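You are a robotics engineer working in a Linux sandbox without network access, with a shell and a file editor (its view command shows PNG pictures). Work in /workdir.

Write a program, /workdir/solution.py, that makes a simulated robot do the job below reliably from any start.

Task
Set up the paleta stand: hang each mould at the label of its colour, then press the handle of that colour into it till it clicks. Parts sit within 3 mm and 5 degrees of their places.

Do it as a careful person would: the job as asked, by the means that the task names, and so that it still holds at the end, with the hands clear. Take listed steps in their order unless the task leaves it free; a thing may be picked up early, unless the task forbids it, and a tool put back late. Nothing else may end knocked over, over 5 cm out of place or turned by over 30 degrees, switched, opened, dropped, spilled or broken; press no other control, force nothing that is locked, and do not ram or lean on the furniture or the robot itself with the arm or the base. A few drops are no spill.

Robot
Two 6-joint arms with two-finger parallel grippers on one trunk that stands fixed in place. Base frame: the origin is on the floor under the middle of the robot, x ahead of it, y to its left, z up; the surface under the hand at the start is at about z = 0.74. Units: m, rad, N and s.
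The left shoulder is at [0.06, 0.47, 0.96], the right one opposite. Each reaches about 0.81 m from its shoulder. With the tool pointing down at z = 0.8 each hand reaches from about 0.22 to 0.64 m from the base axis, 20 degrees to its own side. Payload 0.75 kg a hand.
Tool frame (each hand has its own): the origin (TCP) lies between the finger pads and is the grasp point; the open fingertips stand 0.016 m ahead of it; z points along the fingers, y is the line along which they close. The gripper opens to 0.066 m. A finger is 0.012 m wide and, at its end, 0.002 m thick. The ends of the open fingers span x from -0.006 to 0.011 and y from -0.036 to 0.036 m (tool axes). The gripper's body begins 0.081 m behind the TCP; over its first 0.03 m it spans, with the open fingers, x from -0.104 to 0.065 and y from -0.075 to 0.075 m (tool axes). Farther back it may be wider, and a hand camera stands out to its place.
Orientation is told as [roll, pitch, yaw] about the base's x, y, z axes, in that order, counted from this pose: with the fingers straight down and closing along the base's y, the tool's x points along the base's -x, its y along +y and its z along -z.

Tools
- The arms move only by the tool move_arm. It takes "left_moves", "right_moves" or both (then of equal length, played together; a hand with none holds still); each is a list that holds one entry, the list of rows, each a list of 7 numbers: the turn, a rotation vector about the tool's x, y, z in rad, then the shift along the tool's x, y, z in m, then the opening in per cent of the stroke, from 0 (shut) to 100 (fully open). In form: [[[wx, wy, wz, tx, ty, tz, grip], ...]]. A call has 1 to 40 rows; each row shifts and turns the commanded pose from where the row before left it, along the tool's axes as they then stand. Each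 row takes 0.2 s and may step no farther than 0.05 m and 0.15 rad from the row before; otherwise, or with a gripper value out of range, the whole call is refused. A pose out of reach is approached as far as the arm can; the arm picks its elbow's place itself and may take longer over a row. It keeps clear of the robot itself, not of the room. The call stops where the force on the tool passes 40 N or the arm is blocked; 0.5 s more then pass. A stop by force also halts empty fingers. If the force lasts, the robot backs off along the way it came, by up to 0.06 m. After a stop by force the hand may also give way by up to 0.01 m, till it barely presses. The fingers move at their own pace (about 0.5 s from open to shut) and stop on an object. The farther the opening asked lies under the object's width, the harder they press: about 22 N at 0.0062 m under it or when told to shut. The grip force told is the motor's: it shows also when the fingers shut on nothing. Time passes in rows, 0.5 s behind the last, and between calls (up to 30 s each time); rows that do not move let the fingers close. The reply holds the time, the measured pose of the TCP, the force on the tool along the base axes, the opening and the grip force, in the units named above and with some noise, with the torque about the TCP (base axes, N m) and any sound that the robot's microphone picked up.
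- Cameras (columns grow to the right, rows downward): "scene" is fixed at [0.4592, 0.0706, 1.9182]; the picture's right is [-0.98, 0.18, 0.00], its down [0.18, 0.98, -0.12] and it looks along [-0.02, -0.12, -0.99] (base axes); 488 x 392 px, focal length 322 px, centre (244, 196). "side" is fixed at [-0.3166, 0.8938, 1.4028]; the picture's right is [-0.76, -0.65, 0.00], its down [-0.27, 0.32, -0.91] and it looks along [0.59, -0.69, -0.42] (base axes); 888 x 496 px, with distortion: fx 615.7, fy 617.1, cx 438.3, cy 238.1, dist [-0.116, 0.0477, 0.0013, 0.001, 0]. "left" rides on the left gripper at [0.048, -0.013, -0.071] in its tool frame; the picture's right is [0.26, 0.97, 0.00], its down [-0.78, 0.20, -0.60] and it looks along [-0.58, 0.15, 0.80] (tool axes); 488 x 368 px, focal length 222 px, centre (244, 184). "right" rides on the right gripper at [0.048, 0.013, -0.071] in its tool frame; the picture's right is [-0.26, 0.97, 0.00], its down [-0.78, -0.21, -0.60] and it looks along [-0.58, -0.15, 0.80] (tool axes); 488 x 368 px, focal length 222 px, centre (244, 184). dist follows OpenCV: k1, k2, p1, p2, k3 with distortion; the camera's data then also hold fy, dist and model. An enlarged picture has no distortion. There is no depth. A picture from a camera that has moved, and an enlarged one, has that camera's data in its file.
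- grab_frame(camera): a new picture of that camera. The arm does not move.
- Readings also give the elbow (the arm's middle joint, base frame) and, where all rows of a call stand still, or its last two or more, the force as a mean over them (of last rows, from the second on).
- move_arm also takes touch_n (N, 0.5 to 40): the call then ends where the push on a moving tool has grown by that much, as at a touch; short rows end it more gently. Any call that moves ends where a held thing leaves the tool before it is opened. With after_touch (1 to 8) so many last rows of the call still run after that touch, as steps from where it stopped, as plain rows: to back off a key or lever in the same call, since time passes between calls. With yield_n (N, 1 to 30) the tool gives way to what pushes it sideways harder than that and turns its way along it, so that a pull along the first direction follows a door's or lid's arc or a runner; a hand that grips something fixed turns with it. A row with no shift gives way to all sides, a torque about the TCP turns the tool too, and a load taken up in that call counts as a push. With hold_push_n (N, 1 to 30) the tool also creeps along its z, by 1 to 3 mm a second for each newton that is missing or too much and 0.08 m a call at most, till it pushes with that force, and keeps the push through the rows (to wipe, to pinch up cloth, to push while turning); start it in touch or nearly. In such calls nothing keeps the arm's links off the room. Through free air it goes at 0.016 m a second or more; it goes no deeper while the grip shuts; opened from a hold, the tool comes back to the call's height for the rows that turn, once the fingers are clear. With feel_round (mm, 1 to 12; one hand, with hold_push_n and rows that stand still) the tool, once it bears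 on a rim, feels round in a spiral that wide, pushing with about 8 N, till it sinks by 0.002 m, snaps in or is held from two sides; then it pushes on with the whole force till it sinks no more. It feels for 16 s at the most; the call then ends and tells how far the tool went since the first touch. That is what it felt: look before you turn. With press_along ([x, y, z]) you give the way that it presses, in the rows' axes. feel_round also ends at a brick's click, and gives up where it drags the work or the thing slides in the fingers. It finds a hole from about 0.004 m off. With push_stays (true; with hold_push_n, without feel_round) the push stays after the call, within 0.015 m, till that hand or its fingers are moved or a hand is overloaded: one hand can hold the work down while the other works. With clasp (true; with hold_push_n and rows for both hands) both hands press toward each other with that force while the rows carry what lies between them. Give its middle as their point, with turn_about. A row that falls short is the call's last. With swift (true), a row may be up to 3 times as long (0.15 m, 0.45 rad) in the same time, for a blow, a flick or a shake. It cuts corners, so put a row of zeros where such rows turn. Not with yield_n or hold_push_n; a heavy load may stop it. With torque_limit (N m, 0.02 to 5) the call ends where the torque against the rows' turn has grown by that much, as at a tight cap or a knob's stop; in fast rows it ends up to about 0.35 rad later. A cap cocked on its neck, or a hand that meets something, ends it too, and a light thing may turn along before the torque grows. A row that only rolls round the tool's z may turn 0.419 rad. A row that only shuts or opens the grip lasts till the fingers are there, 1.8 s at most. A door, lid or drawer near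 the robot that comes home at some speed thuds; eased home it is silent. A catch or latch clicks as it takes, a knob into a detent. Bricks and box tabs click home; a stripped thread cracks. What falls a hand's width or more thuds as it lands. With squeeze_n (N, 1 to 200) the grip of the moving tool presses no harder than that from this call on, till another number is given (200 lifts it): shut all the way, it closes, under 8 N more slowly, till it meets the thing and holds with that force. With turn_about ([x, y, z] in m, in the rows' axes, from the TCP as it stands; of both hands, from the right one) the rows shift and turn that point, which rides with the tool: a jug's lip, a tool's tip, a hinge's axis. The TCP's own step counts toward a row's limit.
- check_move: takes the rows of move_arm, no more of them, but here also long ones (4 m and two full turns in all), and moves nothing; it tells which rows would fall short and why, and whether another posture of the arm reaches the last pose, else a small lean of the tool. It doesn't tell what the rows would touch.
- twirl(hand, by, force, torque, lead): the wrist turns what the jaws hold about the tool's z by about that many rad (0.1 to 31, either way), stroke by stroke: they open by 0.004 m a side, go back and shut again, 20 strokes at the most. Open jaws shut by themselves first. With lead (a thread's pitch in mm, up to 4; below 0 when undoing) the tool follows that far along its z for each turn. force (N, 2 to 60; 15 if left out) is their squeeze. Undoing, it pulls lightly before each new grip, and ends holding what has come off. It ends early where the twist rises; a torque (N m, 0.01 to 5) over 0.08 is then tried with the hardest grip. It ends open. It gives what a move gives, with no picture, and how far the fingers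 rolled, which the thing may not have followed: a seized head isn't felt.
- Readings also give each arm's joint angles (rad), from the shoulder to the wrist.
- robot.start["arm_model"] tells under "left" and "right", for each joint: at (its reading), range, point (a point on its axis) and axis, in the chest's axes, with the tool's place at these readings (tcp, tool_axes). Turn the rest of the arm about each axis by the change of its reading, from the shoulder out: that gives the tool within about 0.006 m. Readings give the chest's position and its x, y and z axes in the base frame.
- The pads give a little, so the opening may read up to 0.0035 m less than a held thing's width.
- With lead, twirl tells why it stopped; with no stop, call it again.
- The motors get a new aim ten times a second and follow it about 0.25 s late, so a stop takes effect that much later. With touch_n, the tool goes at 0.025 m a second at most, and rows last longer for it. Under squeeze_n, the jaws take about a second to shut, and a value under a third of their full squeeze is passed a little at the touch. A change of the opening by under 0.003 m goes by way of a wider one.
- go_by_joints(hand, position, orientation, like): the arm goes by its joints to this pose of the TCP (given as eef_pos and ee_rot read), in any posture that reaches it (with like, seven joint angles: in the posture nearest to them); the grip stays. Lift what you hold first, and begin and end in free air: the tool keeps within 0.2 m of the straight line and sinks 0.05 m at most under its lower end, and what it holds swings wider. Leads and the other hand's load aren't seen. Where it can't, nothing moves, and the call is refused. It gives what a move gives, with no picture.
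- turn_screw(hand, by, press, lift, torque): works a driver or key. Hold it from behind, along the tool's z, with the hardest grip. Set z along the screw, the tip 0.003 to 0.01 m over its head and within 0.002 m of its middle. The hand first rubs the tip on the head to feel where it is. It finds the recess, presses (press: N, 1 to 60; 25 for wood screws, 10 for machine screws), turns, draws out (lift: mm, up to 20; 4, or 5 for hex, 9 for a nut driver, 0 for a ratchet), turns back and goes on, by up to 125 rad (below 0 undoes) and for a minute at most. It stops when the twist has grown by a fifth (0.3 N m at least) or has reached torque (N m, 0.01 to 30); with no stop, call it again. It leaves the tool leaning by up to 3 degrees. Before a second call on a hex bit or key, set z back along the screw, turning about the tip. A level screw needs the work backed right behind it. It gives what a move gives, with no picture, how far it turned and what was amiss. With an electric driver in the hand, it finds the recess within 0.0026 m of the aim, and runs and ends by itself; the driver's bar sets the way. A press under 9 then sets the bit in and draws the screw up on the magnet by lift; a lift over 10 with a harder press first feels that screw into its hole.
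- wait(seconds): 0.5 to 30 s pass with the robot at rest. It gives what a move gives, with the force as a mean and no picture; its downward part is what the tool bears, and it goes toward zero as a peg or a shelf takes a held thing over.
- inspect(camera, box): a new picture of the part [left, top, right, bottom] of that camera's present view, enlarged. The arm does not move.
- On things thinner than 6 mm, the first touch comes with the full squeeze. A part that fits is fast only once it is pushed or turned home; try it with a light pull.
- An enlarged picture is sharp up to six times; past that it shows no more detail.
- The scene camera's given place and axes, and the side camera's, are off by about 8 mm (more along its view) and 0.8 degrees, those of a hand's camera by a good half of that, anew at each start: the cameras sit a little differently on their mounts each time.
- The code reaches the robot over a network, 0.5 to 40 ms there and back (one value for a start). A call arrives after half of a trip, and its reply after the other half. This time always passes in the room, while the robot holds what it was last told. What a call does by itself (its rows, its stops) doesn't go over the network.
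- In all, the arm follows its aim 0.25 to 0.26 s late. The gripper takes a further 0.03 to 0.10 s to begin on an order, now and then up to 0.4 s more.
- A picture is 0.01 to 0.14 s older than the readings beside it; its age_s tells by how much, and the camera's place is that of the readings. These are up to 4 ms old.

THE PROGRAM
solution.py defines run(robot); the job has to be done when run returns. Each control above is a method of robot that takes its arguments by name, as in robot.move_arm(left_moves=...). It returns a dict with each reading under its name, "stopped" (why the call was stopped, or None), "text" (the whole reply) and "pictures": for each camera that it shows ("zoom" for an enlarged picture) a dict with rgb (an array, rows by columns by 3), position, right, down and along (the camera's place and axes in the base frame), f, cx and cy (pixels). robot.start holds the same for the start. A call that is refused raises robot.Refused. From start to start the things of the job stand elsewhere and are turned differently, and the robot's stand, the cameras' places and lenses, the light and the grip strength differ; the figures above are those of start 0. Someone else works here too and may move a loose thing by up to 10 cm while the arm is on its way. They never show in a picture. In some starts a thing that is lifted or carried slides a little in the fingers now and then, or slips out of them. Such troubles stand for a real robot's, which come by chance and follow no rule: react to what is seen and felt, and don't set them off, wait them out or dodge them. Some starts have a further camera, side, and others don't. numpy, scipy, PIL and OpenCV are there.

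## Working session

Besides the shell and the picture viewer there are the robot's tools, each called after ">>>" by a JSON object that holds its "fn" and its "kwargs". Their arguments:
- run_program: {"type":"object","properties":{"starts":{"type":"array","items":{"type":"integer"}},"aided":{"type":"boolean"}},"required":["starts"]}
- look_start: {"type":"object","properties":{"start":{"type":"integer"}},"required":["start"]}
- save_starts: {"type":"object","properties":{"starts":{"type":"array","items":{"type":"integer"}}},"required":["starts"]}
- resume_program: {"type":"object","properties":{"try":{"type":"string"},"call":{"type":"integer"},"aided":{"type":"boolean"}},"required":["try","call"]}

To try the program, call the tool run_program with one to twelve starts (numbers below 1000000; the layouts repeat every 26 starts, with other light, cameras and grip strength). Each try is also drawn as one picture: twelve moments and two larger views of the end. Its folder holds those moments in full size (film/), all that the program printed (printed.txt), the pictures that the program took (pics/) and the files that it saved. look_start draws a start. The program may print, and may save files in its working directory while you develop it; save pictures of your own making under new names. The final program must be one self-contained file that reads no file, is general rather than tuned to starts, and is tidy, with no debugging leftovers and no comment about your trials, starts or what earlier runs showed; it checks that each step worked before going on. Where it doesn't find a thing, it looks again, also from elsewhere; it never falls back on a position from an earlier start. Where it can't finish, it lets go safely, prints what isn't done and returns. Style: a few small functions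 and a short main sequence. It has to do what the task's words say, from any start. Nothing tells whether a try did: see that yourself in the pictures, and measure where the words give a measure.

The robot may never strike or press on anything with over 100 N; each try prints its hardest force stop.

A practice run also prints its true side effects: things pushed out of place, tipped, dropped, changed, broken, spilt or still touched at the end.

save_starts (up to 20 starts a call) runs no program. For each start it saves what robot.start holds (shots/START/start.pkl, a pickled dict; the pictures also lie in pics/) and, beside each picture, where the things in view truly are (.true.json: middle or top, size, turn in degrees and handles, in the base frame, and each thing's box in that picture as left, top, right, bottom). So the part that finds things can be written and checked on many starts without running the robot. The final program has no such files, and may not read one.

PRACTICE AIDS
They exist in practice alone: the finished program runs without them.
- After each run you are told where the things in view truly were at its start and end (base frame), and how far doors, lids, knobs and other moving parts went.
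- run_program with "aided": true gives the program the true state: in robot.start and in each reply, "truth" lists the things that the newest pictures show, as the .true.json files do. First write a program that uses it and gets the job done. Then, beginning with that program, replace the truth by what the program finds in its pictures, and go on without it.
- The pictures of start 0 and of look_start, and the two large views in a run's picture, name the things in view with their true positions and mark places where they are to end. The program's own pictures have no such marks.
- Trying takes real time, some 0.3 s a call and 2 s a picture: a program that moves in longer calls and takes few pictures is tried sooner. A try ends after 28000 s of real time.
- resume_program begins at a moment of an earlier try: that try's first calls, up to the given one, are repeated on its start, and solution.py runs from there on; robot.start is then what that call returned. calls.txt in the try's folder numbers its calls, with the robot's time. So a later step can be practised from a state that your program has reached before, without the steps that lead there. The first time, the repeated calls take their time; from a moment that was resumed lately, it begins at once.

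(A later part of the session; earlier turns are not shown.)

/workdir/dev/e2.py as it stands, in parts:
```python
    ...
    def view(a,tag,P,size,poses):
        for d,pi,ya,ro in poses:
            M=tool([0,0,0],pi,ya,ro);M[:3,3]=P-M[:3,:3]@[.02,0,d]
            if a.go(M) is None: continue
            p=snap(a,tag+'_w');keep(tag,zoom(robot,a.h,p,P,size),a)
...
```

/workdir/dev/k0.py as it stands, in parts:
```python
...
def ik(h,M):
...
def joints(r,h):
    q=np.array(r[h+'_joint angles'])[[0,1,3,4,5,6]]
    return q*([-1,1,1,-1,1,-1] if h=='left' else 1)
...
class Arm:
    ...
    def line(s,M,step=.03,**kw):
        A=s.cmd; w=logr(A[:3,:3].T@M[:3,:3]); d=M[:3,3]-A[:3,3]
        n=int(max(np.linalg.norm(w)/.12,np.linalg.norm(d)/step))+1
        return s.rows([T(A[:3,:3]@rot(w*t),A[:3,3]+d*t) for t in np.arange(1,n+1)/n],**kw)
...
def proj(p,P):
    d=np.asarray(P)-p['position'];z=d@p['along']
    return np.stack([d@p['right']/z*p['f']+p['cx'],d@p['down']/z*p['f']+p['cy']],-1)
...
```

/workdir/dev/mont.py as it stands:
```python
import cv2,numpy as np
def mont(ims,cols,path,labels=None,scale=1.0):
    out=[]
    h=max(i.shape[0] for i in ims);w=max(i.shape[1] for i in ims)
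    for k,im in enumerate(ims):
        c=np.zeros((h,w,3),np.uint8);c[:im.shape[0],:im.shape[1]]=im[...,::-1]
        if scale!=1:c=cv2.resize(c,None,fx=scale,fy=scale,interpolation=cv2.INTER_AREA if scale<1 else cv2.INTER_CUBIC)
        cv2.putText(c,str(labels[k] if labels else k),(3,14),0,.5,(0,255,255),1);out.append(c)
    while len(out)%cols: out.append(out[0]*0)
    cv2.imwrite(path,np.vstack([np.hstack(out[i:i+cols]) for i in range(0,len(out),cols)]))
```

View /workdir/tmp/a.png

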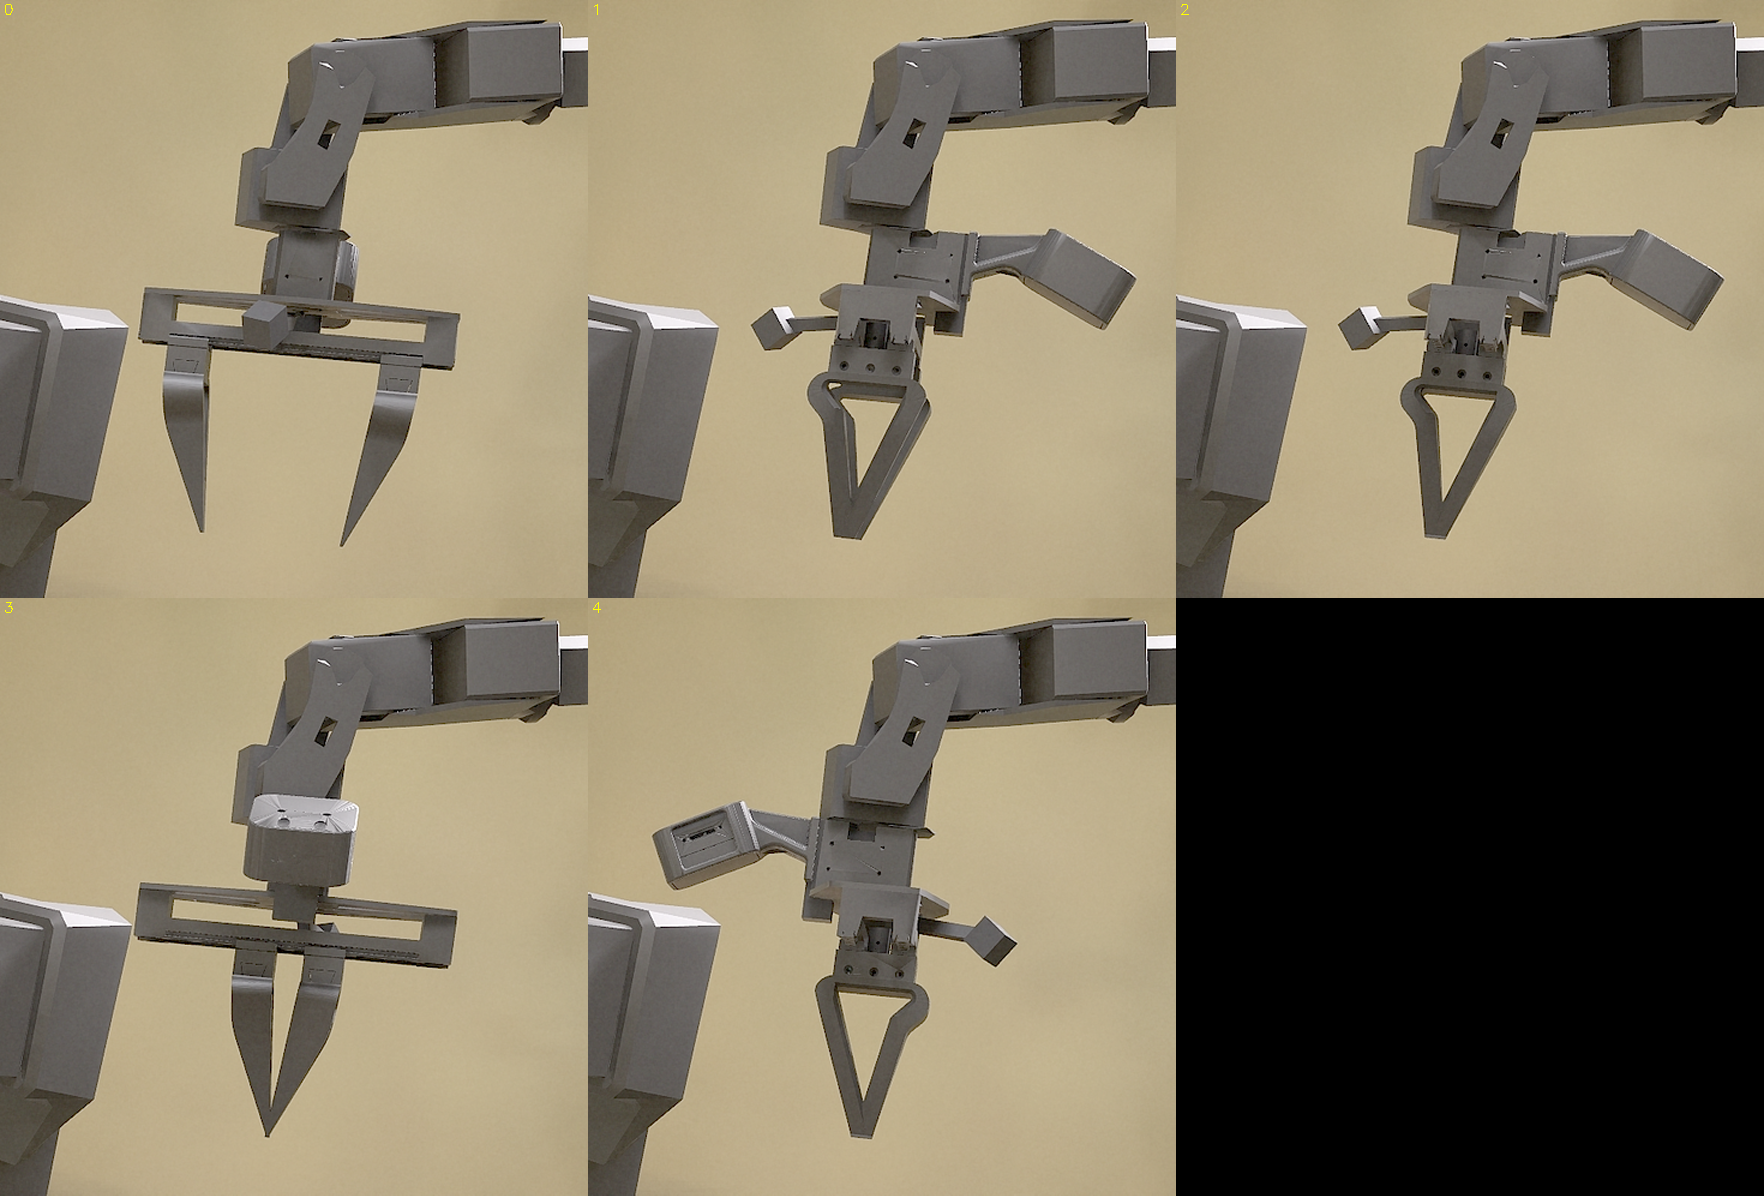

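View /workdir/tmp/b.png

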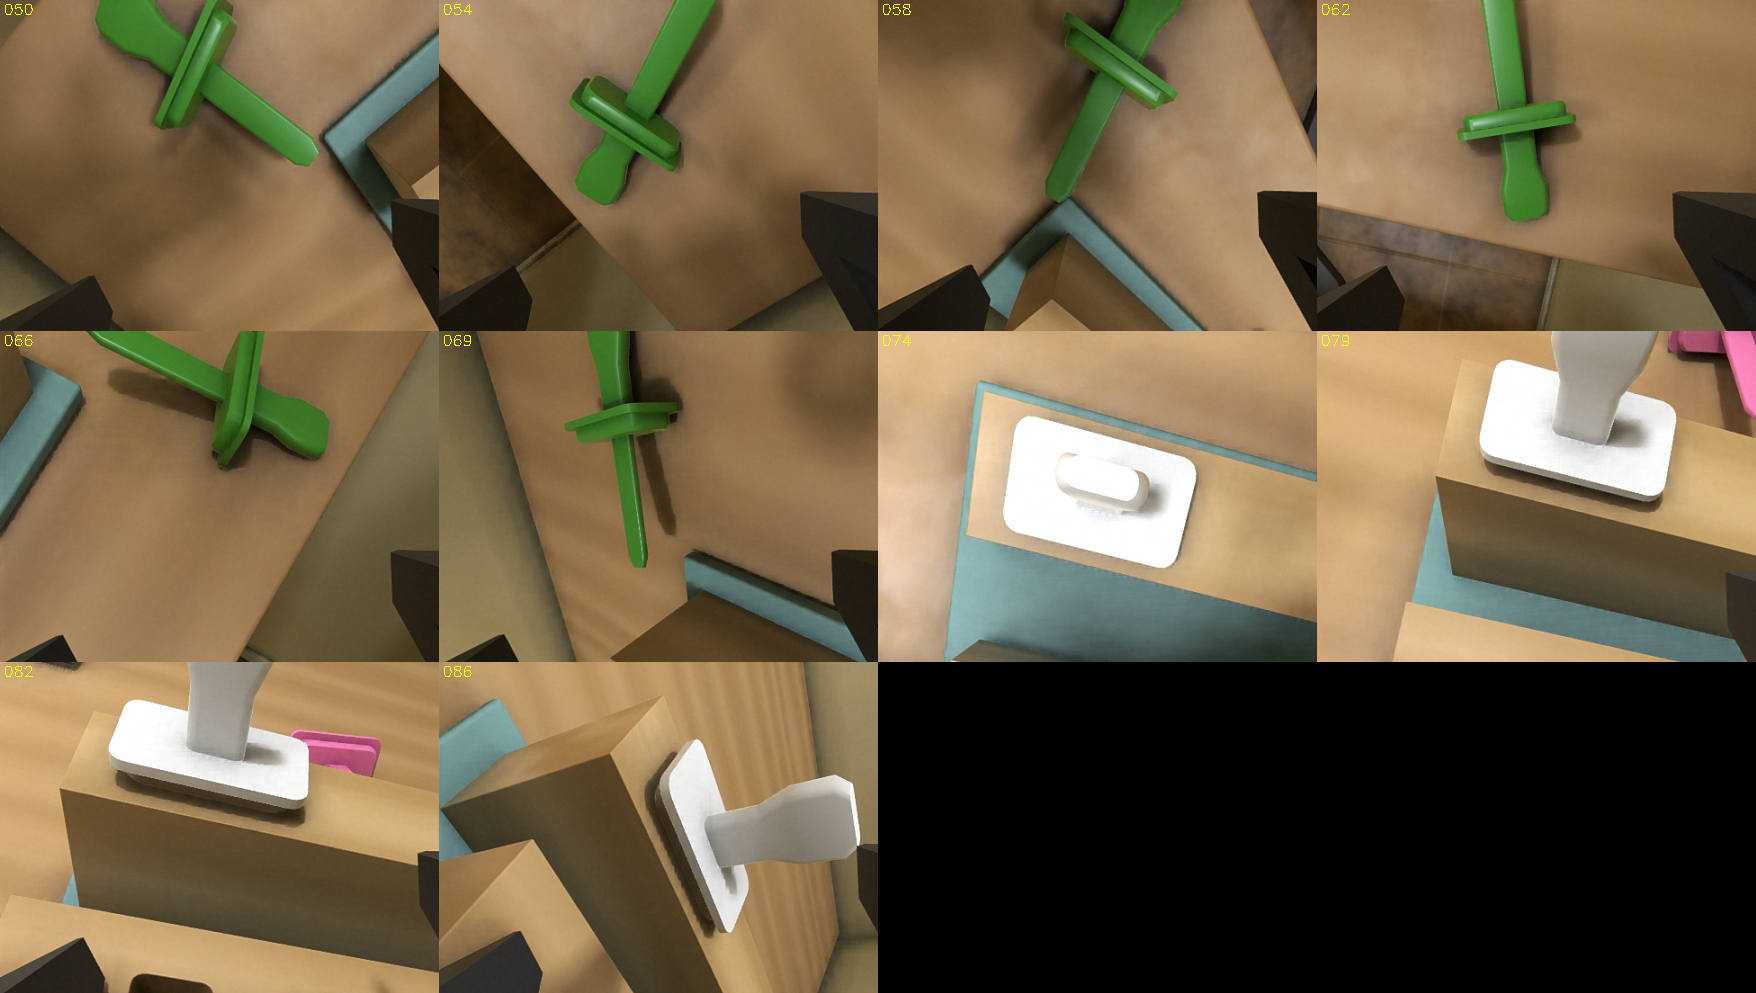

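```bash
cd /workdir; cat > dev/rect.py <<'EOF'
import sys;sys.path.insert(0,'dev')
from k0 import *;import json,glob
from mont import *
def load(f):
    p={k:(np.array(v) if isinstance(v,list) else v) for k,v in json.load(open(f[:-4]+'.json')).items()};p['rgb']=cv2.imread(f)[...,::-1].copy();return p
def rectify(p,O,ex,ey,xr,yr,res=.00025,grid=.01,gam=1):
    xs,ys=np.meshgrid(np.arange(*xr,res),np.arange(*yr,res))
    P=O+xs[...,None]*ex+ys[...,None]*ey
    u=proj(p,P).astype('f4')-.5
    im=cv2.remap(p['rgb'],u[...,0],u[...,1],cv2.INTER_CUBIC);im=((im/255.)**gam*255).astype('u1')
    o=im.copy()
    for x in np.arange(np.ceil(xr[0]/grid)*grid,xr[1],grid):
        i=int(round((x-xr[0])/res));cv2.line(o,(i,0),(i,9999),(0,0,255),1)
        if round(x/grid)%2==0:cv2.putText(im,'%d'%round(x*1000),(i+1,28),0,.38,(255,0,0));
    for y in np.arange(np.ceil(yr[0]/grid)*grid,yr[1],grid):
        i=int(round((y-yr[0])/res));cv2.line(o,(0,i),(9999,i),(0,0,255),1)
        if round(y/grid)%2==0:cv2.putText(im,'%d'%round(y*1000),(1,i-1),0,.38,(255,0,0))
    return cv2.addWeighted(im,.75,o,.25,0)
if __name__=='__main__':
    out=[]
    for n,tip,top in ((4,(273,539),(304,292)),(9,(259,538),(288,292)),(11,(268,540),(297,299))):
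        im=cv2.imread(f'runs/007_start0/pics/{n:03d}_zoom.png')[...,::-1]
        tip=np.array(tip)/1.2+[200,0];s=498/.28
        a=np.radians(5.2);ez=np.array([-np.sin(a),np.cos(a)]);ex=np.array([np.cos(a),np.sin(a)])
        p=dict(rgb=im,position=np.array([0,0,-1.]),right=np.array([1.,0,0]),down=np.array([0,1.,0]),along=np.array([0,0,1.]),f=s,cx=tip[0],cy=tip[1])
        out.append(rectify(p,np.r_[-ez*.016,0],np.r_[ex,0],np.r_[ez,0],(-.085,.125) if n==9 else (-.085,.085),(-.235,.03),.0003,.01,.5))
    cv2.imwrite('tmp/a.png',np.hstack(out)[...,::-1])
    log,fr=pickle.load(open('runs/008_start0/log.pkl','rb'))
    l=[x for x in log if x['tag'] in('mould','pink')]
    mont([x['pic']['rgb'] for x in l],4,'tmp/b.png',None,.8)
    l=[x for x in log if x['tag'] in('holder','board','leaflet')]
    mont([x['pic']['rgb'][:,150:738] if x['pic']['rgb'].shape[1]>800 else x['pic']['rgb'] for x in l],3,'tmp/c.png',None,.9)
EOF
python3 dev/rect.py
```

```text
(no output)
```

View /workdir/tmp/a.png

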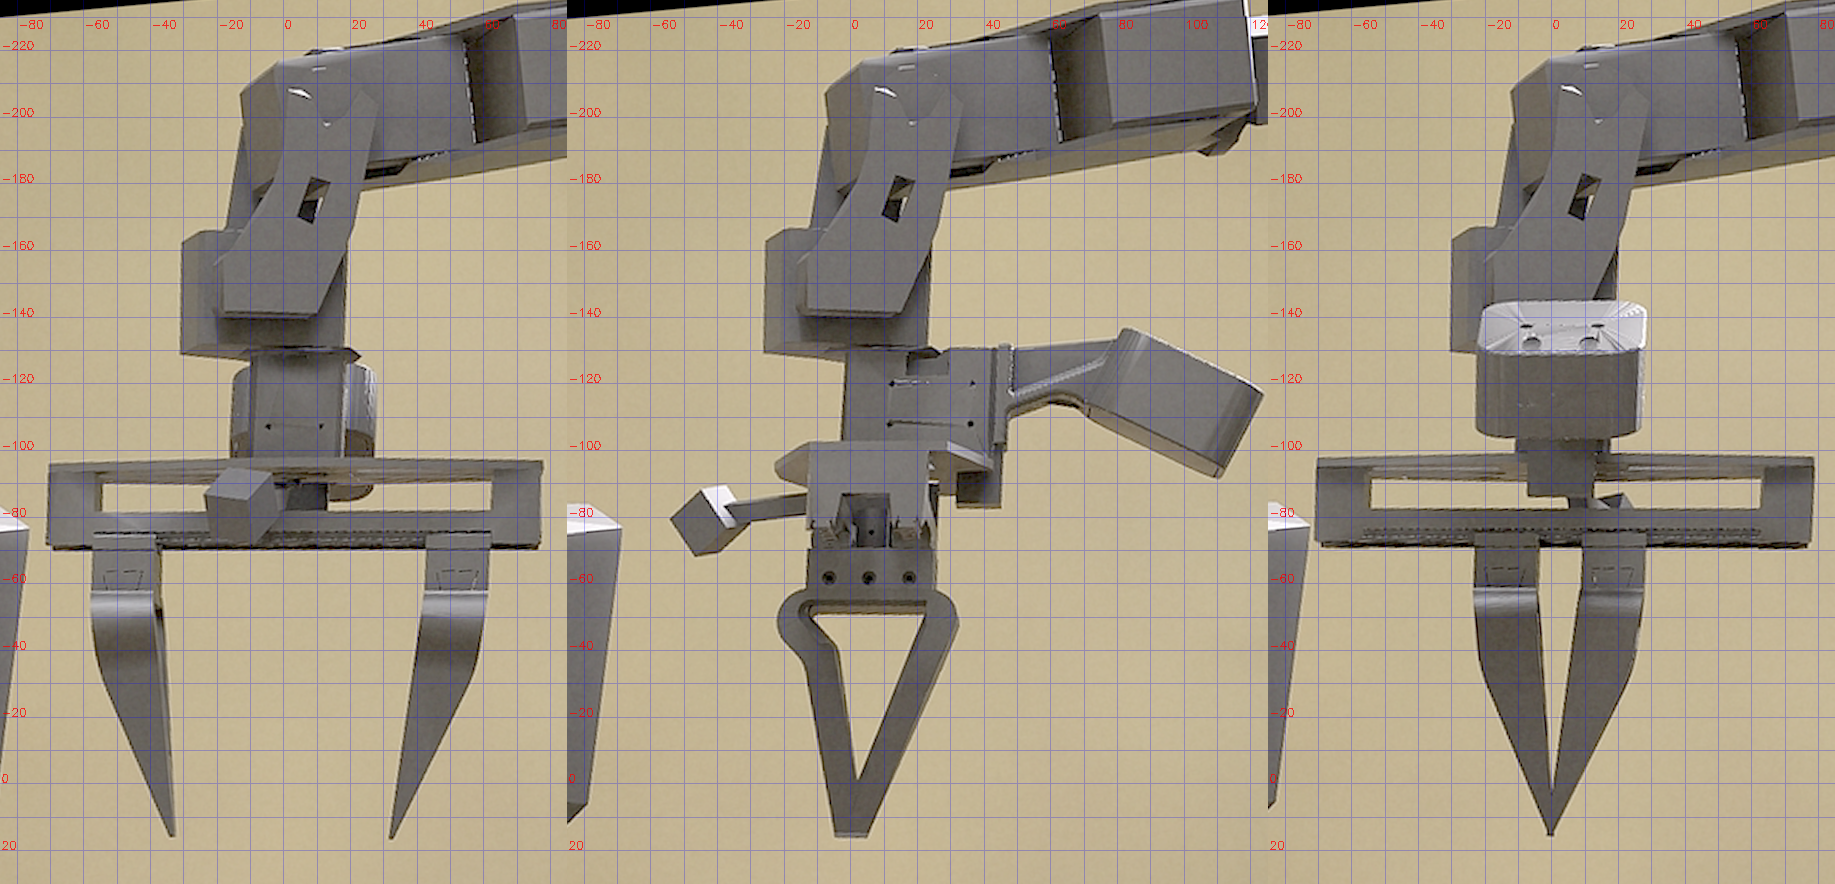

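View /workdir/tmp/b.png

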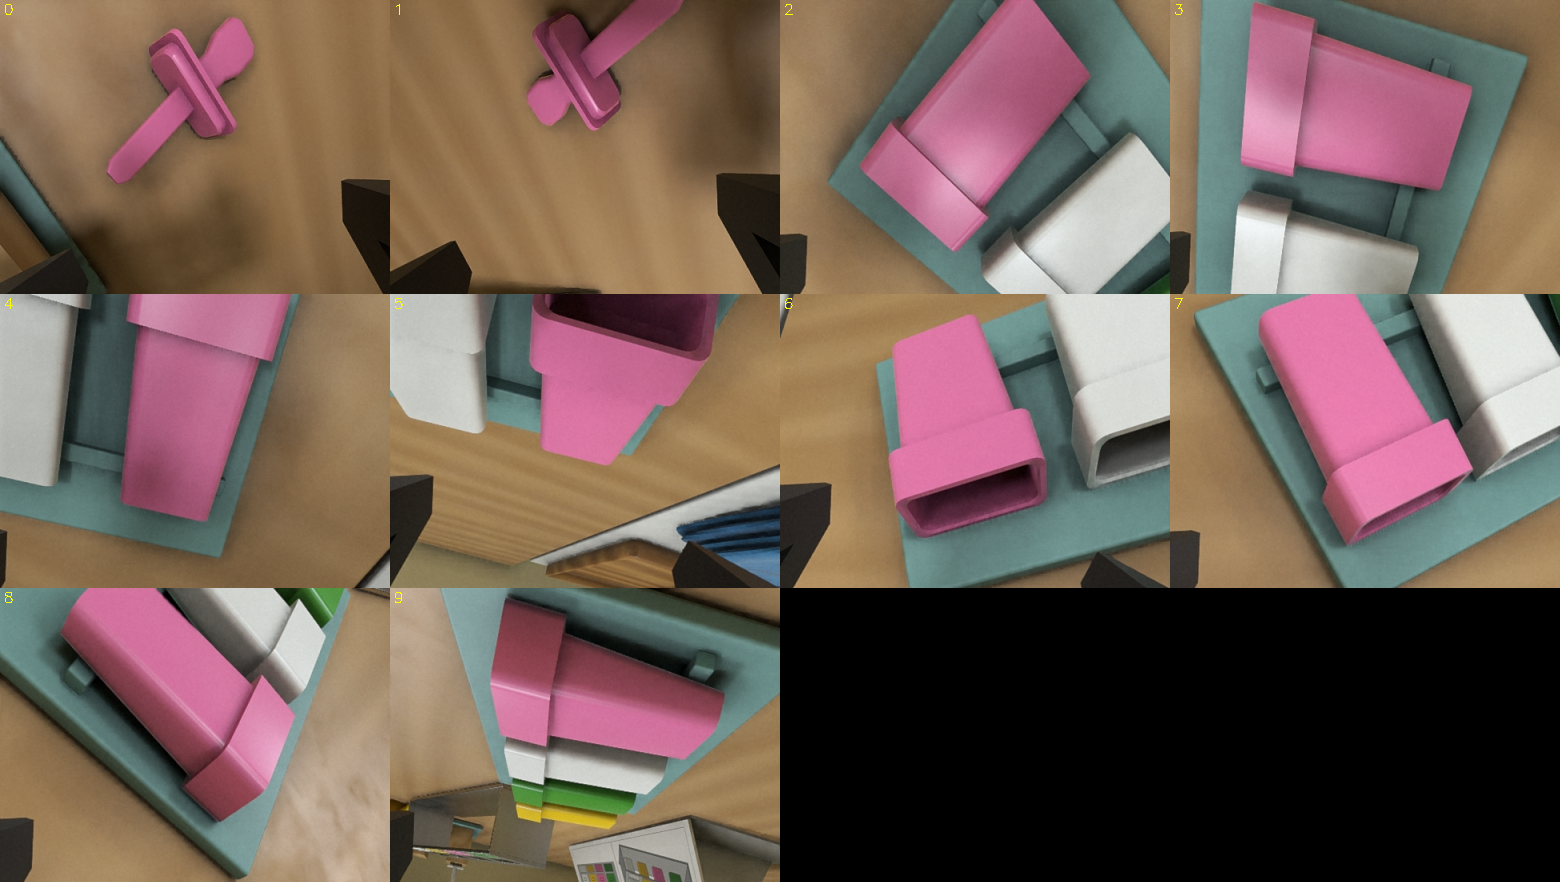

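View /workdir/tmp/c.png

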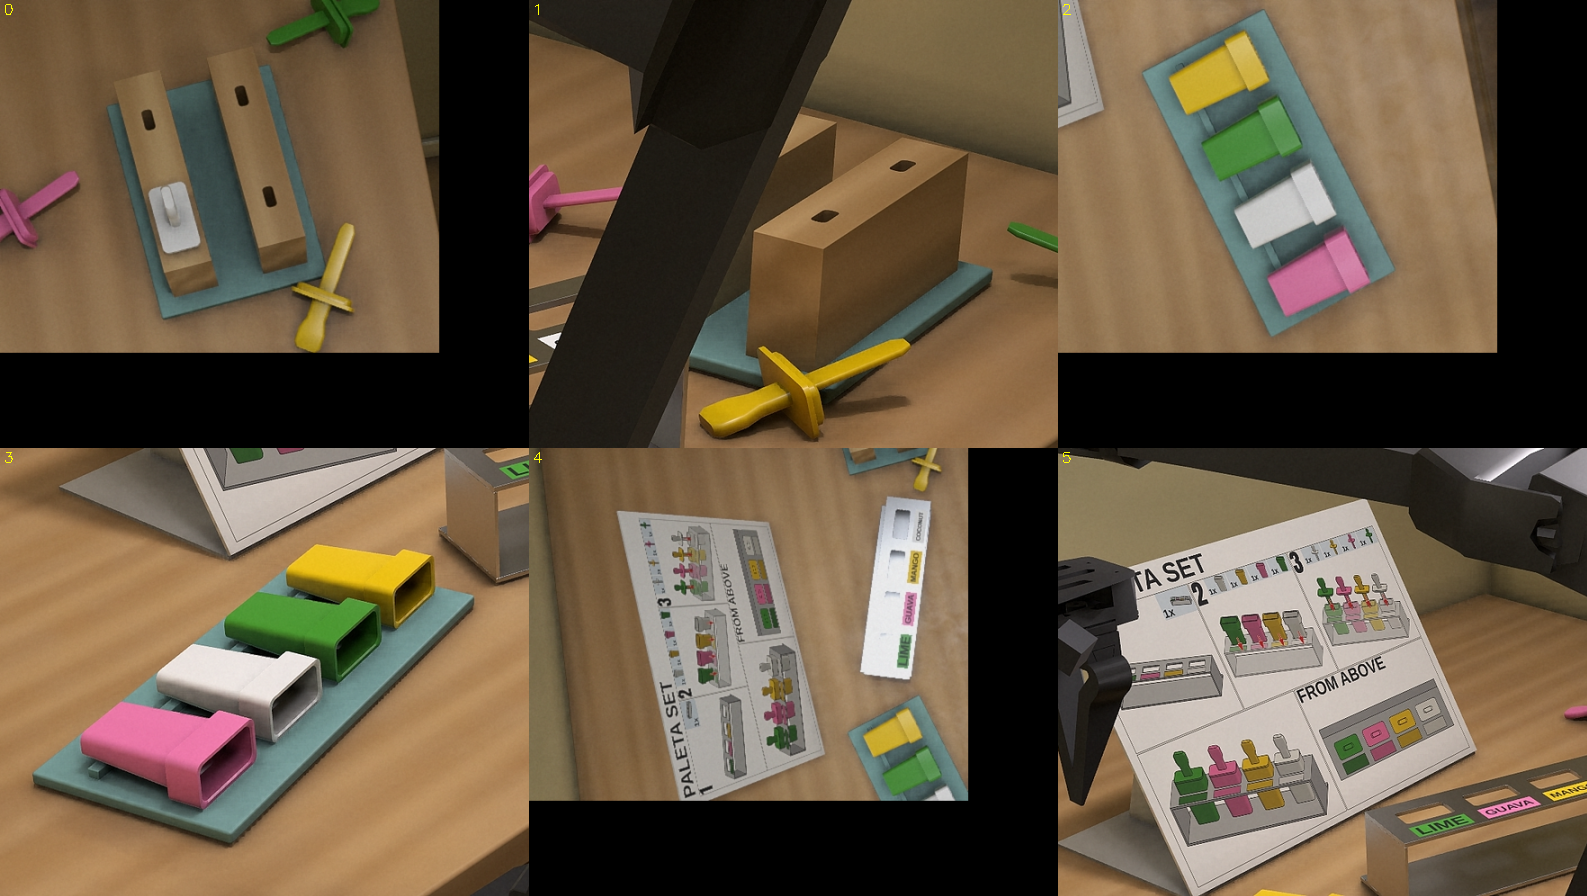

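```bash
cd /workdir
cat > dev/a_geom.py <<'EOF'
import cv2
import numpy as np
from scipy.spatial import ConvexHull
from scipy.spatial.transform import Rotation

inv, norm, rad = np.linalg.inv, np.linalg.norm, np.radians
MM = 0.001
X, Y, Z = np.eye(3)
TABLE = 0.74
COLOURS = ("green", "pink", "yellow", "white")


# ---------------------------------------------------------------- poses

def shift(*p):
    pose = np.eye(4)
    pose[:3, 3] = p
    return pose


def turn(vector):
    pose = np.eye(4)
    pose[:3, :3] = cv2.Rodrigues(np.asarray(vector, float))[0]
    return pose


def frame(x, y, z, origin):
    pose = np.eye(4)
    pose[:3] = np.column_stack([x, y, z, origin])
    return pose


def apply(pose, points):
    return points @ np.swapaxes(pose[..., :3, :3], -1, -2) + pose[..., None, :3, 3].reshape(
        pose.shape[:-2] + (1,) * (np.ndim(points) > 1) + (3,))


def unit(v):
    return v / np.maximum(norm(v, axis=-1, keepdims=True), 1e-12)


def gap(a, b):
    """Turn and shift, along the base axes, that lead from pose a to pose b."""
    return np.r_[Rotation.from_matrix(b[:3, :3] @ a[:3, :3].T).as_rotvec(), b[:3, 3] - a[:3, 3]]


def nudged(pose, step):
    """The pose turned about its own origin and shifted, along the base axes."""
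    out = turn(step[:3]) @ pose
    out[:3, 3] = pose[:3, 3] + step[3:]
    return out


# ---------------------------------------------------------------- shapes

def ring(z, half_x, half_y, radius=0.0, x=0.0, y=0.0):
    """Outline of a level rectangle with round corners; sizes in mm, points in m."""
    points = []
    for k, (sx, sy) in enumerate(((1, 1), (-1, 1), (-1, -1), (1, -1))):
        for a in rad(90 * k + np.arange(0, 91, 30)) if radius else [0]:
            points.append([x + sx * (half_x - radius) + radius * np.cos(a),
                           y + sy * (half_y - radius) + radius * np.sin(a), z])
    return np.array(points) * MM


def loft(*rings):
    return np.vstack([ring(*r) for r in rings])


def block(x0, x1, y0, y1, z0, z1):
    return np.array([[x, y, z] for x in (x0, x1) for y in (y0, y1) for z in (z0, z1)]) * MM


class Shape:
    """Convex solids and flat outlines, with points spread along all their edges."""

    def __init__(self, solids, outlines=(), spacing=3 * MM):
        self.solids, self.planes, edges = solids, [], []
        for points in solids:
            hull = ConvexHull(points)
            self.planes.append(np.unique(hull.equations.round(6), axis=0))
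            for face, others in enumerate(hull.neighbors):
                for k, other in enumerate(others):
                    n1, n2 = hull.equations[[face, other], :3]
                    if face < other and n1 @ n2 < 0.99999:
                        edges.append((*points[np.delete(hull.simplices[face], k)], n1, n2, unit(n1 + n2), -1))
        for tag, points in enumerate(outlines):
            for a, b in zip(points, np.roll(points, -1, axis=0)):
                edges.append((a, b, Z, Z, unit(np.cross(b - a, Z)), tag))
        rows = []
        for a, b, n1, n2, outward, tag in edges:
            count = int(np.ceil(norm(b - a) / spacing))
            rows += [[*(a + (b - a) * (i + 0.5) / count), *unit(b - a), *n1, *n2, *outward,
                      norm(b - a) / count / spacing, tag] for i in range(count)]
        rows = np.array(rows)
        self.points, self.tangent, self.n1, self.n2, self.outward = np.split(rows[:, :15], 5, axis=1)
        self.weight, self.tag = rows[:, 15], rows[:, 16].astype(int)
        self.corners = np.vstack(solids)
        self.centre = (self.corners.min(0) + self.corners.max(0)) / 2
        self.radius = norm(self.corners - self.centre, axis=1).max()

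    def first_hit(self, eye, points, grow=0.0):
        """Where the rays from eye first meet the shape: 1 is at the points, inf is never."""
        first = np.full(len(points), np.inf)
        for planes in self.planes:
            slope = (points - eye) @ planes[:, :3].T
            t = -(planes[:, :3] @ eye + planes[:, 3] - grow) / np.where(slope == 0, 1e-12, slope)
            enter, leave = np.where(slope < 0, t, 0).max(1), np.where(slope >= 0, t, np.inf).min(1)
            first = np.where(enter < leave, np.minimum(first, enter), first)
        return first

    def distance(self, points):
        """A lower bound of each point's distance from the shape, below 0 inside."""
        return np.min([(points @ p[:, :3].T + p[:, 3]).max(-1) for p in self.planes], axis=0)
EOF
cat > dev/c_fit.py <<'EOF'


# ---------------------------------------------------------------- seeing

def ramp(value, low, high):
    return np.clip((value - low) / (high - low), 0, 1)


class View:
    """A picture, its camera's pose, and the things (shape, pose) that may hide others in it."""

    def __init__(self, picture, pose=None, hiders=()):
        self.pose = camera_pose(picture) if pose is None else pose
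        self.f, self.centre = picture["f"], np.array([picture["cx"], picture["cy"]]) - 0.5
        self.rgb = cv2.GaussianBlur(picture["rgb"].astype(np.float32) / 255, (0, 0), 0.7)
        self.size = np.array(self.rgb.shape[1::-1])
        self.hiders, self.masks = list(hiders), {}

    def mask(self, colour):
        """How much each pixel looks like that colour, from 0 to 1."""
        if colour not in self.masks:
            h, s, v = cv2.split(cv2.cvtColor(self.rgb, cv2.COLOR_RGB2HSV))

            def hue(middle, half, soft):
                return ramp(abs((h - middle + 180) % 360 - 180), half + soft, half)

            self.masks[colour] = {
                "green": lambda: hue(108, 22, 14) * ramp(s, 0.2, 0.35) * ramp(v, 0.06, 0.12),
                "pink": lambda: hue(336, 22, 14) * ramp(s, 0.12, 0.22) * ramp(v, 0.1, 0.18),
                "yellow": lambda: hue(50, 8, 5) * ramp(s + (h - 45) * 0.004, 0.52, 0.64) * ramp(v, 0.12, 0.2),
                "white": lambda: ramp(s, 0.3, 0.17) * ramp(v, 0.22, 0.34) * (1 - self.mask("teal")),
                "teal": lambda: hue(165, 30, 18) * ramp(s, 0.09, 0.16) * ramp(v, 0.1, 0.18),
                "black": lambda: ramp(v, 0.36, 0.24),
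            }[colour]().astype(np.float32)
        return self.masks[colour]

    def project(self, points):
        local = apply(inv(self.pose), points)
        return local[..., :2] / np.maximum(local[..., 2:], 1e-4) * self.f + self.centre

    def inside(self, pixels, margin=2):
        return ((pixels > margin) & (pixels < self.size - 1 - margin)).all(-1)

    def on_level(self, pixels, z):
        """Where the rays through these pixels meet the level plane at height z."""
        local = (np.asarray(pixels, float) - self.centre) / self.f
        ray = local @ self.pose[:3, :2].T + self.pose[:3, 2]
        return self.pose[:3, 3] + ray * (z - self.pose[2, 3]) / ray[..., 2:]

    def hidden(self, points, grow=1 * MM, skip=None):
        hidden = np.zeros(len(points), bool)
        for shape, pose in self.hiders:
            if pose is not skip:
                back = inv(pose)
                hidden |= shape.first_hit(apply(back, self.pose[:3, 3]), apply(back, points), grow) < 0.995
        return hidden


def camera_pose(picture):
    return frame(*(picture[k] for k in ("right", "down", "along", "position")))


def sample(image, pixels):
    pixels = pixels.astype(np.float32)
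    return cv2.remap(image, pixels[..., 0], pixels[..., 1], cv2.INTER_LINEAR, borderMode=cv2.BORDER_REPLICATE)


def visible_edges(view, shape, pose):
    """Which edge points show in the view, a sideways step from each, and which of them are silhouette."""
    eye = apply(inv(pose), view.pose[:3, 3])
    ray = unit(shape.points - eye)
    f1, f2 = (shape.n1 * ray).sum(1), (shape.n2 * ray).sum(1)
    rim = f1 * f2 < 0
    crease = (np.maximum(f1, f2) < -0.15) & (((shape.n1 * shape.n2).sum(1) < 0.3) | (shape.tag >= 0))
    index = np.flatnonzero(rim | crease)
    side = np.cross(ray[index], shape.tangent[index])
    slant = norm(side, axis=1)
    side = unit(side) * np.sign((side * shape.outward[index]).sum(1))[:, None]
    points = shape.points[index]
    world = apply(pose, points)
    keep = (shape.first_hit(eye, points, -0.3 * MM) > 1) & view.inside(view.project(world)) & (slant > 0.25)
    keep[keep] = ~view.hidden(world[keep])
    index, side = index[keep], side[keep]
    outer = rim[index] & np.isinf(shape.first_hit(eye, points[keep] + side * 1.2 * MM))
    return index, side, outer, shape.weight[index] * slant[keep]


def match_edges(view, shape, pose, colour, reach):
    """Looks across each visible edge for it in the picture: model points, normals, pixels found, weights."""
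    index, side, outer, weight = visible_edges(view, shape, pose)
    points = shape.points[index]
    if len(index) == 0:
        return points, np.zeros((0, 2)), np.zeros((0, 2)), weight, weight
    pixels = view.project(apply(pose, points))
    along = unit(view.project(apply(pose, points + shape.tangent[index] * MM)) - pixels)
    normal = along[:, ::-1] * [1, -1]
    normal *= np.sign(((view.project(apply(pose, points + side * MM)) - pixels) * normal).sum(1))[:, None]
    stride = max(1.0, reach / 12)
    steps = np.arange(-int(reach / stride) - 3, int(reach / stride) + 4) * stride
    line = pixels[:, None] + normal[:, None] * steps[:, None]
    rgb = np.sqrt(sample(view.rgb, line) + 0.02)
    slope = norm(rgb[:, 2:] - rgb[:, :-2], axis=2)
    own = np.zeros(line.shape[:2], np.float32)
    tints = np.array([colour if t < 0 else shape.tints[t] for t in shape.tag[index]], object)
    for tint in set(tints) - {None}:
        own[tints == tint] = sample(view.mask(tint), line[tints == tint])
    step = (own[:, :-6] + own[:, 1:-5] - own[:, 5:-1] - own[:, 6:]) / 2
    coloured = (outer | (shape.tag[index] >= 0)) & np.array([t is not None for t in tints])
    plain = 0.3 if reach < 5 else 0.0
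    trust = np.where(coloured[:, None], np.maximum(step, plain * (colour == "white") * own[:, :-6]), plain)
    trust = trust * (view.inside(line[:, :-6], 0) & view.inside(line[:, 6:], 0))
    peak = (slope[:, 2:-2] >= slope[:, 1:-3]) & (slope[:, 2:-2] >= slope[:, 3:-1])
    strength = trust * ramp(slope[:, 2:-2], 0.02, 0.1) * peak
    best = (strength * (0.3 + slope[:, 2:-2]) * np.exp(-0.7 * (steps[3:-3] / reach) ** 2)).argmax(1)
    row = np.arange(len(index))
    a, b, c = (slope[row, best + k] for k in (1, 2, 3))
    offset = steps[best + 3] + stride * np.clip(0.5 * (c - a) / np.maximum(2 * b - a - c, 1e-6), -0.5, 0.5)
    return points, normal, pixels + normal * offset[:, None], weight * strength[row, best], weight * coloured


def edge_rows(view, pose, points, normal, found, pivot):
    """Each edge's miss in pixels, and how a turn about pivot and a shift of the thing change it."""
    world = apply(pose, points)
    local = apply(inv(view.pose), world)
    pull = np.c_[normal, -(normal * local[:, :2]).sum(1) / local[:, 2]] * view.f / local[:, 2:]
    pull = pull @ view.pose[:3, :3].T
    return ((found - view.project(world)) * normal).sum(1), np.c_[np.cross(world - pivot, pull), pull]


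def fit(views, shape, colour, guess, spread, reaches=(12, 6, 3), anchor=None):
    """Moves the shape onto its edges in the views, within spread (of turn and shift) round the anchor pose.

    Gives the pose and the share of its visible outline that was found.
    """
    stiff = np.diag(1 / np.square(spread)) if np.ndim(spread) == 1 else inv(spread)
    centre = shift(*shape.centre)
    anchor = (guess if anchor is None else anchor) @ centre
    pose, share = guess, 0.0
    for reach in reaches:
        matches = [match_edges(view, shape, pose, colour, reach) for view in views]
        weight, due = (np.concatenate([m[k] for m in matches]) for k in (3, 4))
        for scale in reach * np.array([0.8, 0.45, 0.28]):
            middle = pose @ centre
            rows = [edge_rows(view, pose, *m[:3], middle[:3, 3]) for view, m in zip(views, matches)]
            miss, slope = (np.concatenate([r[k] for r in rows]) for k in (0, 1))
            w = weight / (1 + (miss / scale) ** 2) ** 2 / (2 * scale) ** 2
            step = np.linalg.solve(slope.T * w @ slope + stiff, slope.T * w @ miss + stiff @ gap(middle, anchor))
            pose = nudged(middle, step) @ inv(centre)
        share = (due * (weight > 0.05 * due) * (abs(miss) < reach / 2)).sum() / (due.sum() + 3)
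    return pose, share
EOF
cat > dev/dbg.py <<'EOF'
import sys,json,pickle,time,glob
sys.path.insert(0,'/workdir/dev')
from mont import mont
def load(f):
    p={k:(np.array(v) if isinstance(v,list) else v) for k,v in json.load(open(f[:-4]+'.json')).items()};p['rgb']=cv2.imread(f)[...,::-1].copy();return p
def draw(view,items,k=1,crop=None,gam=1):
    im=(np.clip(view.rgb,0,1)**gam*255).astype('u1');im=cv2.resize(im,None,fx=k,fy=k,interpolation=cv2.INTER_CUBIC)
    for shape,pose,*c in items:
        idx,side,outer,w=visible_edges(view,shape,pose)
        if not len(idx):continue
        u=(view.project(apply(pose,shape.points[idx]))+.5)*k-.5
        for p,o in zip(u,outer): cv2.circle(im,(int(p[0]*16),int(p[1]*16)),14,c[0] if c else ((255,0,0) if o else (0,80,255)),-1,cv2.LINE_AA,4)
    return im
def truepose(th,kind):
    M=shift(*th['centre'])@turn(Z*rad(th['yaw']))
    return M
np.set_printoptions(precision=2,suppress=True,linewidth=170)
def dg(v): return np.r_[np.degrees(v[:3]),v[3:]*1000].round(1)
EOF
cat > dev/cal1.py <<'EOF'
for f in ('a_geom','c_fit','dbg'): exec(open(f'/workdir/dev/{f}.py').read())
import k0
def stand(p):
    L,W,pitch,sx,sy,so,lx,ly,lo=p
    s=Shape([block(-150,150,-W,W,-2.5,0),block(-150,150,-45,45,-78,-75.5)],[ring(0,lx,ly,0,(i-1.5)*pitch,lo) for i in range(4)]+[ring(0,sx,sy,4,(i-1.5)*pitch,so) for i in range(4)],4*MM)
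    s.tints=['green','pink','yellow']+[None]*5;return s
S=stand([150,37.5,70,25.2,12.7,7.7,27.8,9.75,-23.4])
log=pickle.load(open('runs/005_start0/log.pkl','rb'))
M0=shift(.503,-.073,.818)@turn(Z*rad(-107))
ims=[];data=[]
def fingers(op):
    return [np.vstack([loft((16,6,1,0,3.5,s*(op+1))),loft((-30,20,9,0,-1,s*(op+12))),loft((-50,28,11,0,0,s*(op+15))),loft((-70,20,11,0,0,s*(op+15)))]) for s in (1,-1)]
F=Shape(fingers(33))
for x in log:
    if 'hand' not in x or isinstance(x['tag'],str): continue
    if not((x['hand']=='left' and x['tag']<9) or (x['hand']=='right' and 12<=x['tag']<=20)): continue
    Tm=k0.pose(x['r'],x['hand'])
    v=View(x['pic'],hiders=[(F,Tm)])
    t=time.time()
    M,sh=fit([v],S,None,M0,np.array([.1,.1,.1,.03,.03,.03]),(40,25,15,8,4,3,3))
    true=M0@inv(M)@Tm
    q=k0.joints(x['r'],x['hand']);qt=k0.ik(x['hand'],true)
    print(x['hand'],x['tag'],round(sh,2),round(time.time()-t,2),dg(gap(Tm,true)),dg(gap(np.eye(4),inv(Tm)@true)),None if qt is None else np.degrees(qt-k0.ik(x['hand'],Tm)).round(1))
    ims.append(draw(v,[(S,M0,(255,255,0)),(S,M)]))
mont(ims,5,'tmp/a.png',None,.8)
EOF
python3 dev/cal1.py
```

```text
left 0 0.75 0.06 [ 0.3  0.9 -3.5 14.7  3.4 -0. ] [ -0.    1.    3.5 -13.    7.5  -0. ] [ 1.5  3.4 -6.3 -0.4  3.7  5. ]
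left 1 0.85 0.06 [ 1.9  0.5 -1.8 15.8 -5.3 -1.9] [ -0.6   1.    2.4 -13.8  -0.6   9.6] [ 1.2  3.6 -6.6 -1.7  3.4  5.5]
left 2 0.94 0.05 [ 1.3 -1.4 -2.7 12.6 -6.  -2.2] [ 0.6 -1.   3.1 -8.4 -2.1 11.1] [ 0.8  2.  -2.8  0.1 -1.   4. ]
left 3 0.95 0.05 [ 1.8 -2.1 -1.8  6.5 -7.6 -7.1] [ 0.1  1.6  2.9  0.3  5.6 10.9] [-0.2  2.4 -2.3  2.5 -0.2  0.7]
left 4 0.94 0.04 [ 1.5 -2.7 -2.   3.5 -7.8 -8.9] [ 0.2  1.2  3.4 -2.1  3.6 11.7] [-0.4  2.2 -1.6  4.8 -0.9 -1.5]
left 5 0.96 0.05 [  1.6  -1.7  -2.    9.4 -11.1  -4.7] [-1.1  0.1  2.9 -7.9  5.6 11.9] [-0.   3.1 -4.1  0.8  0.4  2.8]
left 6 0.96 0.05 [ 1.6 -2.5 -2.2  9.4 -2.9 -6. ] [ 1.9 -0.1  3.2  0.1 -2.8 11.2] [ 0.4  1.6 -0.7  3.3 -1.6  0.5]
left 7 0.93 0.04 [ 2.1 -1.6 -0.8  7.4 -1.3 -7.1] [ 1.4 -2.3  0.8  0.4 -7.5  7.1] None
left 8 0.96 0.05 [ 2.1  0.5 -1.  11.4 -8.  -5.8] [ 1.1  1.9  1.  -4.4 13.3  5.6] None
right 12 0.96 0.04 [ 1.5 -1.4 -2.5 12.1 -0.8 -2.2] [ -1.9  -0.9   2.5 -11.8   2.7   2.3] [-1.1  0.5 -0.4  0.3 -2.2  1.3]
right 13 0.94 0.05 [ 2.9 -1.2 -0.8  7.   1.4  0.1] [-2.4 -0.3  2.2 -5.5  3.4  3. ] [-0.8 -0.4  0.9 -0.3 -3.1  1.8]
right 14 0.71 0.03 [ 2.8 -1.4  0.2  3.7  2.1 -0.1] [-2.4 -0.5  2.1 -2.   3.1  2.1] [-0.4 -0.7  1.6 -1.4 -3.1  3.1]
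right 15 0.89 0.05 [ 3.  -0.5  0.1 -4.3  5.7 -7.8] [ 2.3  0.3  2.  -7.5 -7.3  1.4] [ 0.4 -0.3  2.  -0.5 -3.1  3.7]
right 16 0.97 0.05 [ 2.7  0.1 -0.5 -5.5  3.3 -2.7] [ 0.9  1.6  2.  -2.  -6.7 -0.2] [ 0.4 -0.3  1.8 -4.2 -2.8  6.5]
right 18 0.92 0.05 [ 3.6 -1.   0.6 -4.9 12.7 -1.3] [  2.   -2.6   1.8 -13.6   1.6   0.3] [ 0.9  0.3  1.  -5.1 -3.2  7.4]
right 19 0.95 0.05 [ 2.4 -2.2 -2.3  6.7  9.4 -3.1] [  1.9  -2.6   2.4 -10.1  -5.5   3.1] [ 0.2  0.2  0.4  0.2 -3.8  2.5]
right 20 0.74 0.03 [ 1.6 -0.8 -2.2  1.4 -2.2 -1.2] [-0.4  1.8  2.3 -1.7  1.9  1.2] [-0.6 -1.1  2.1  0.6 -2.7  1.5]
```

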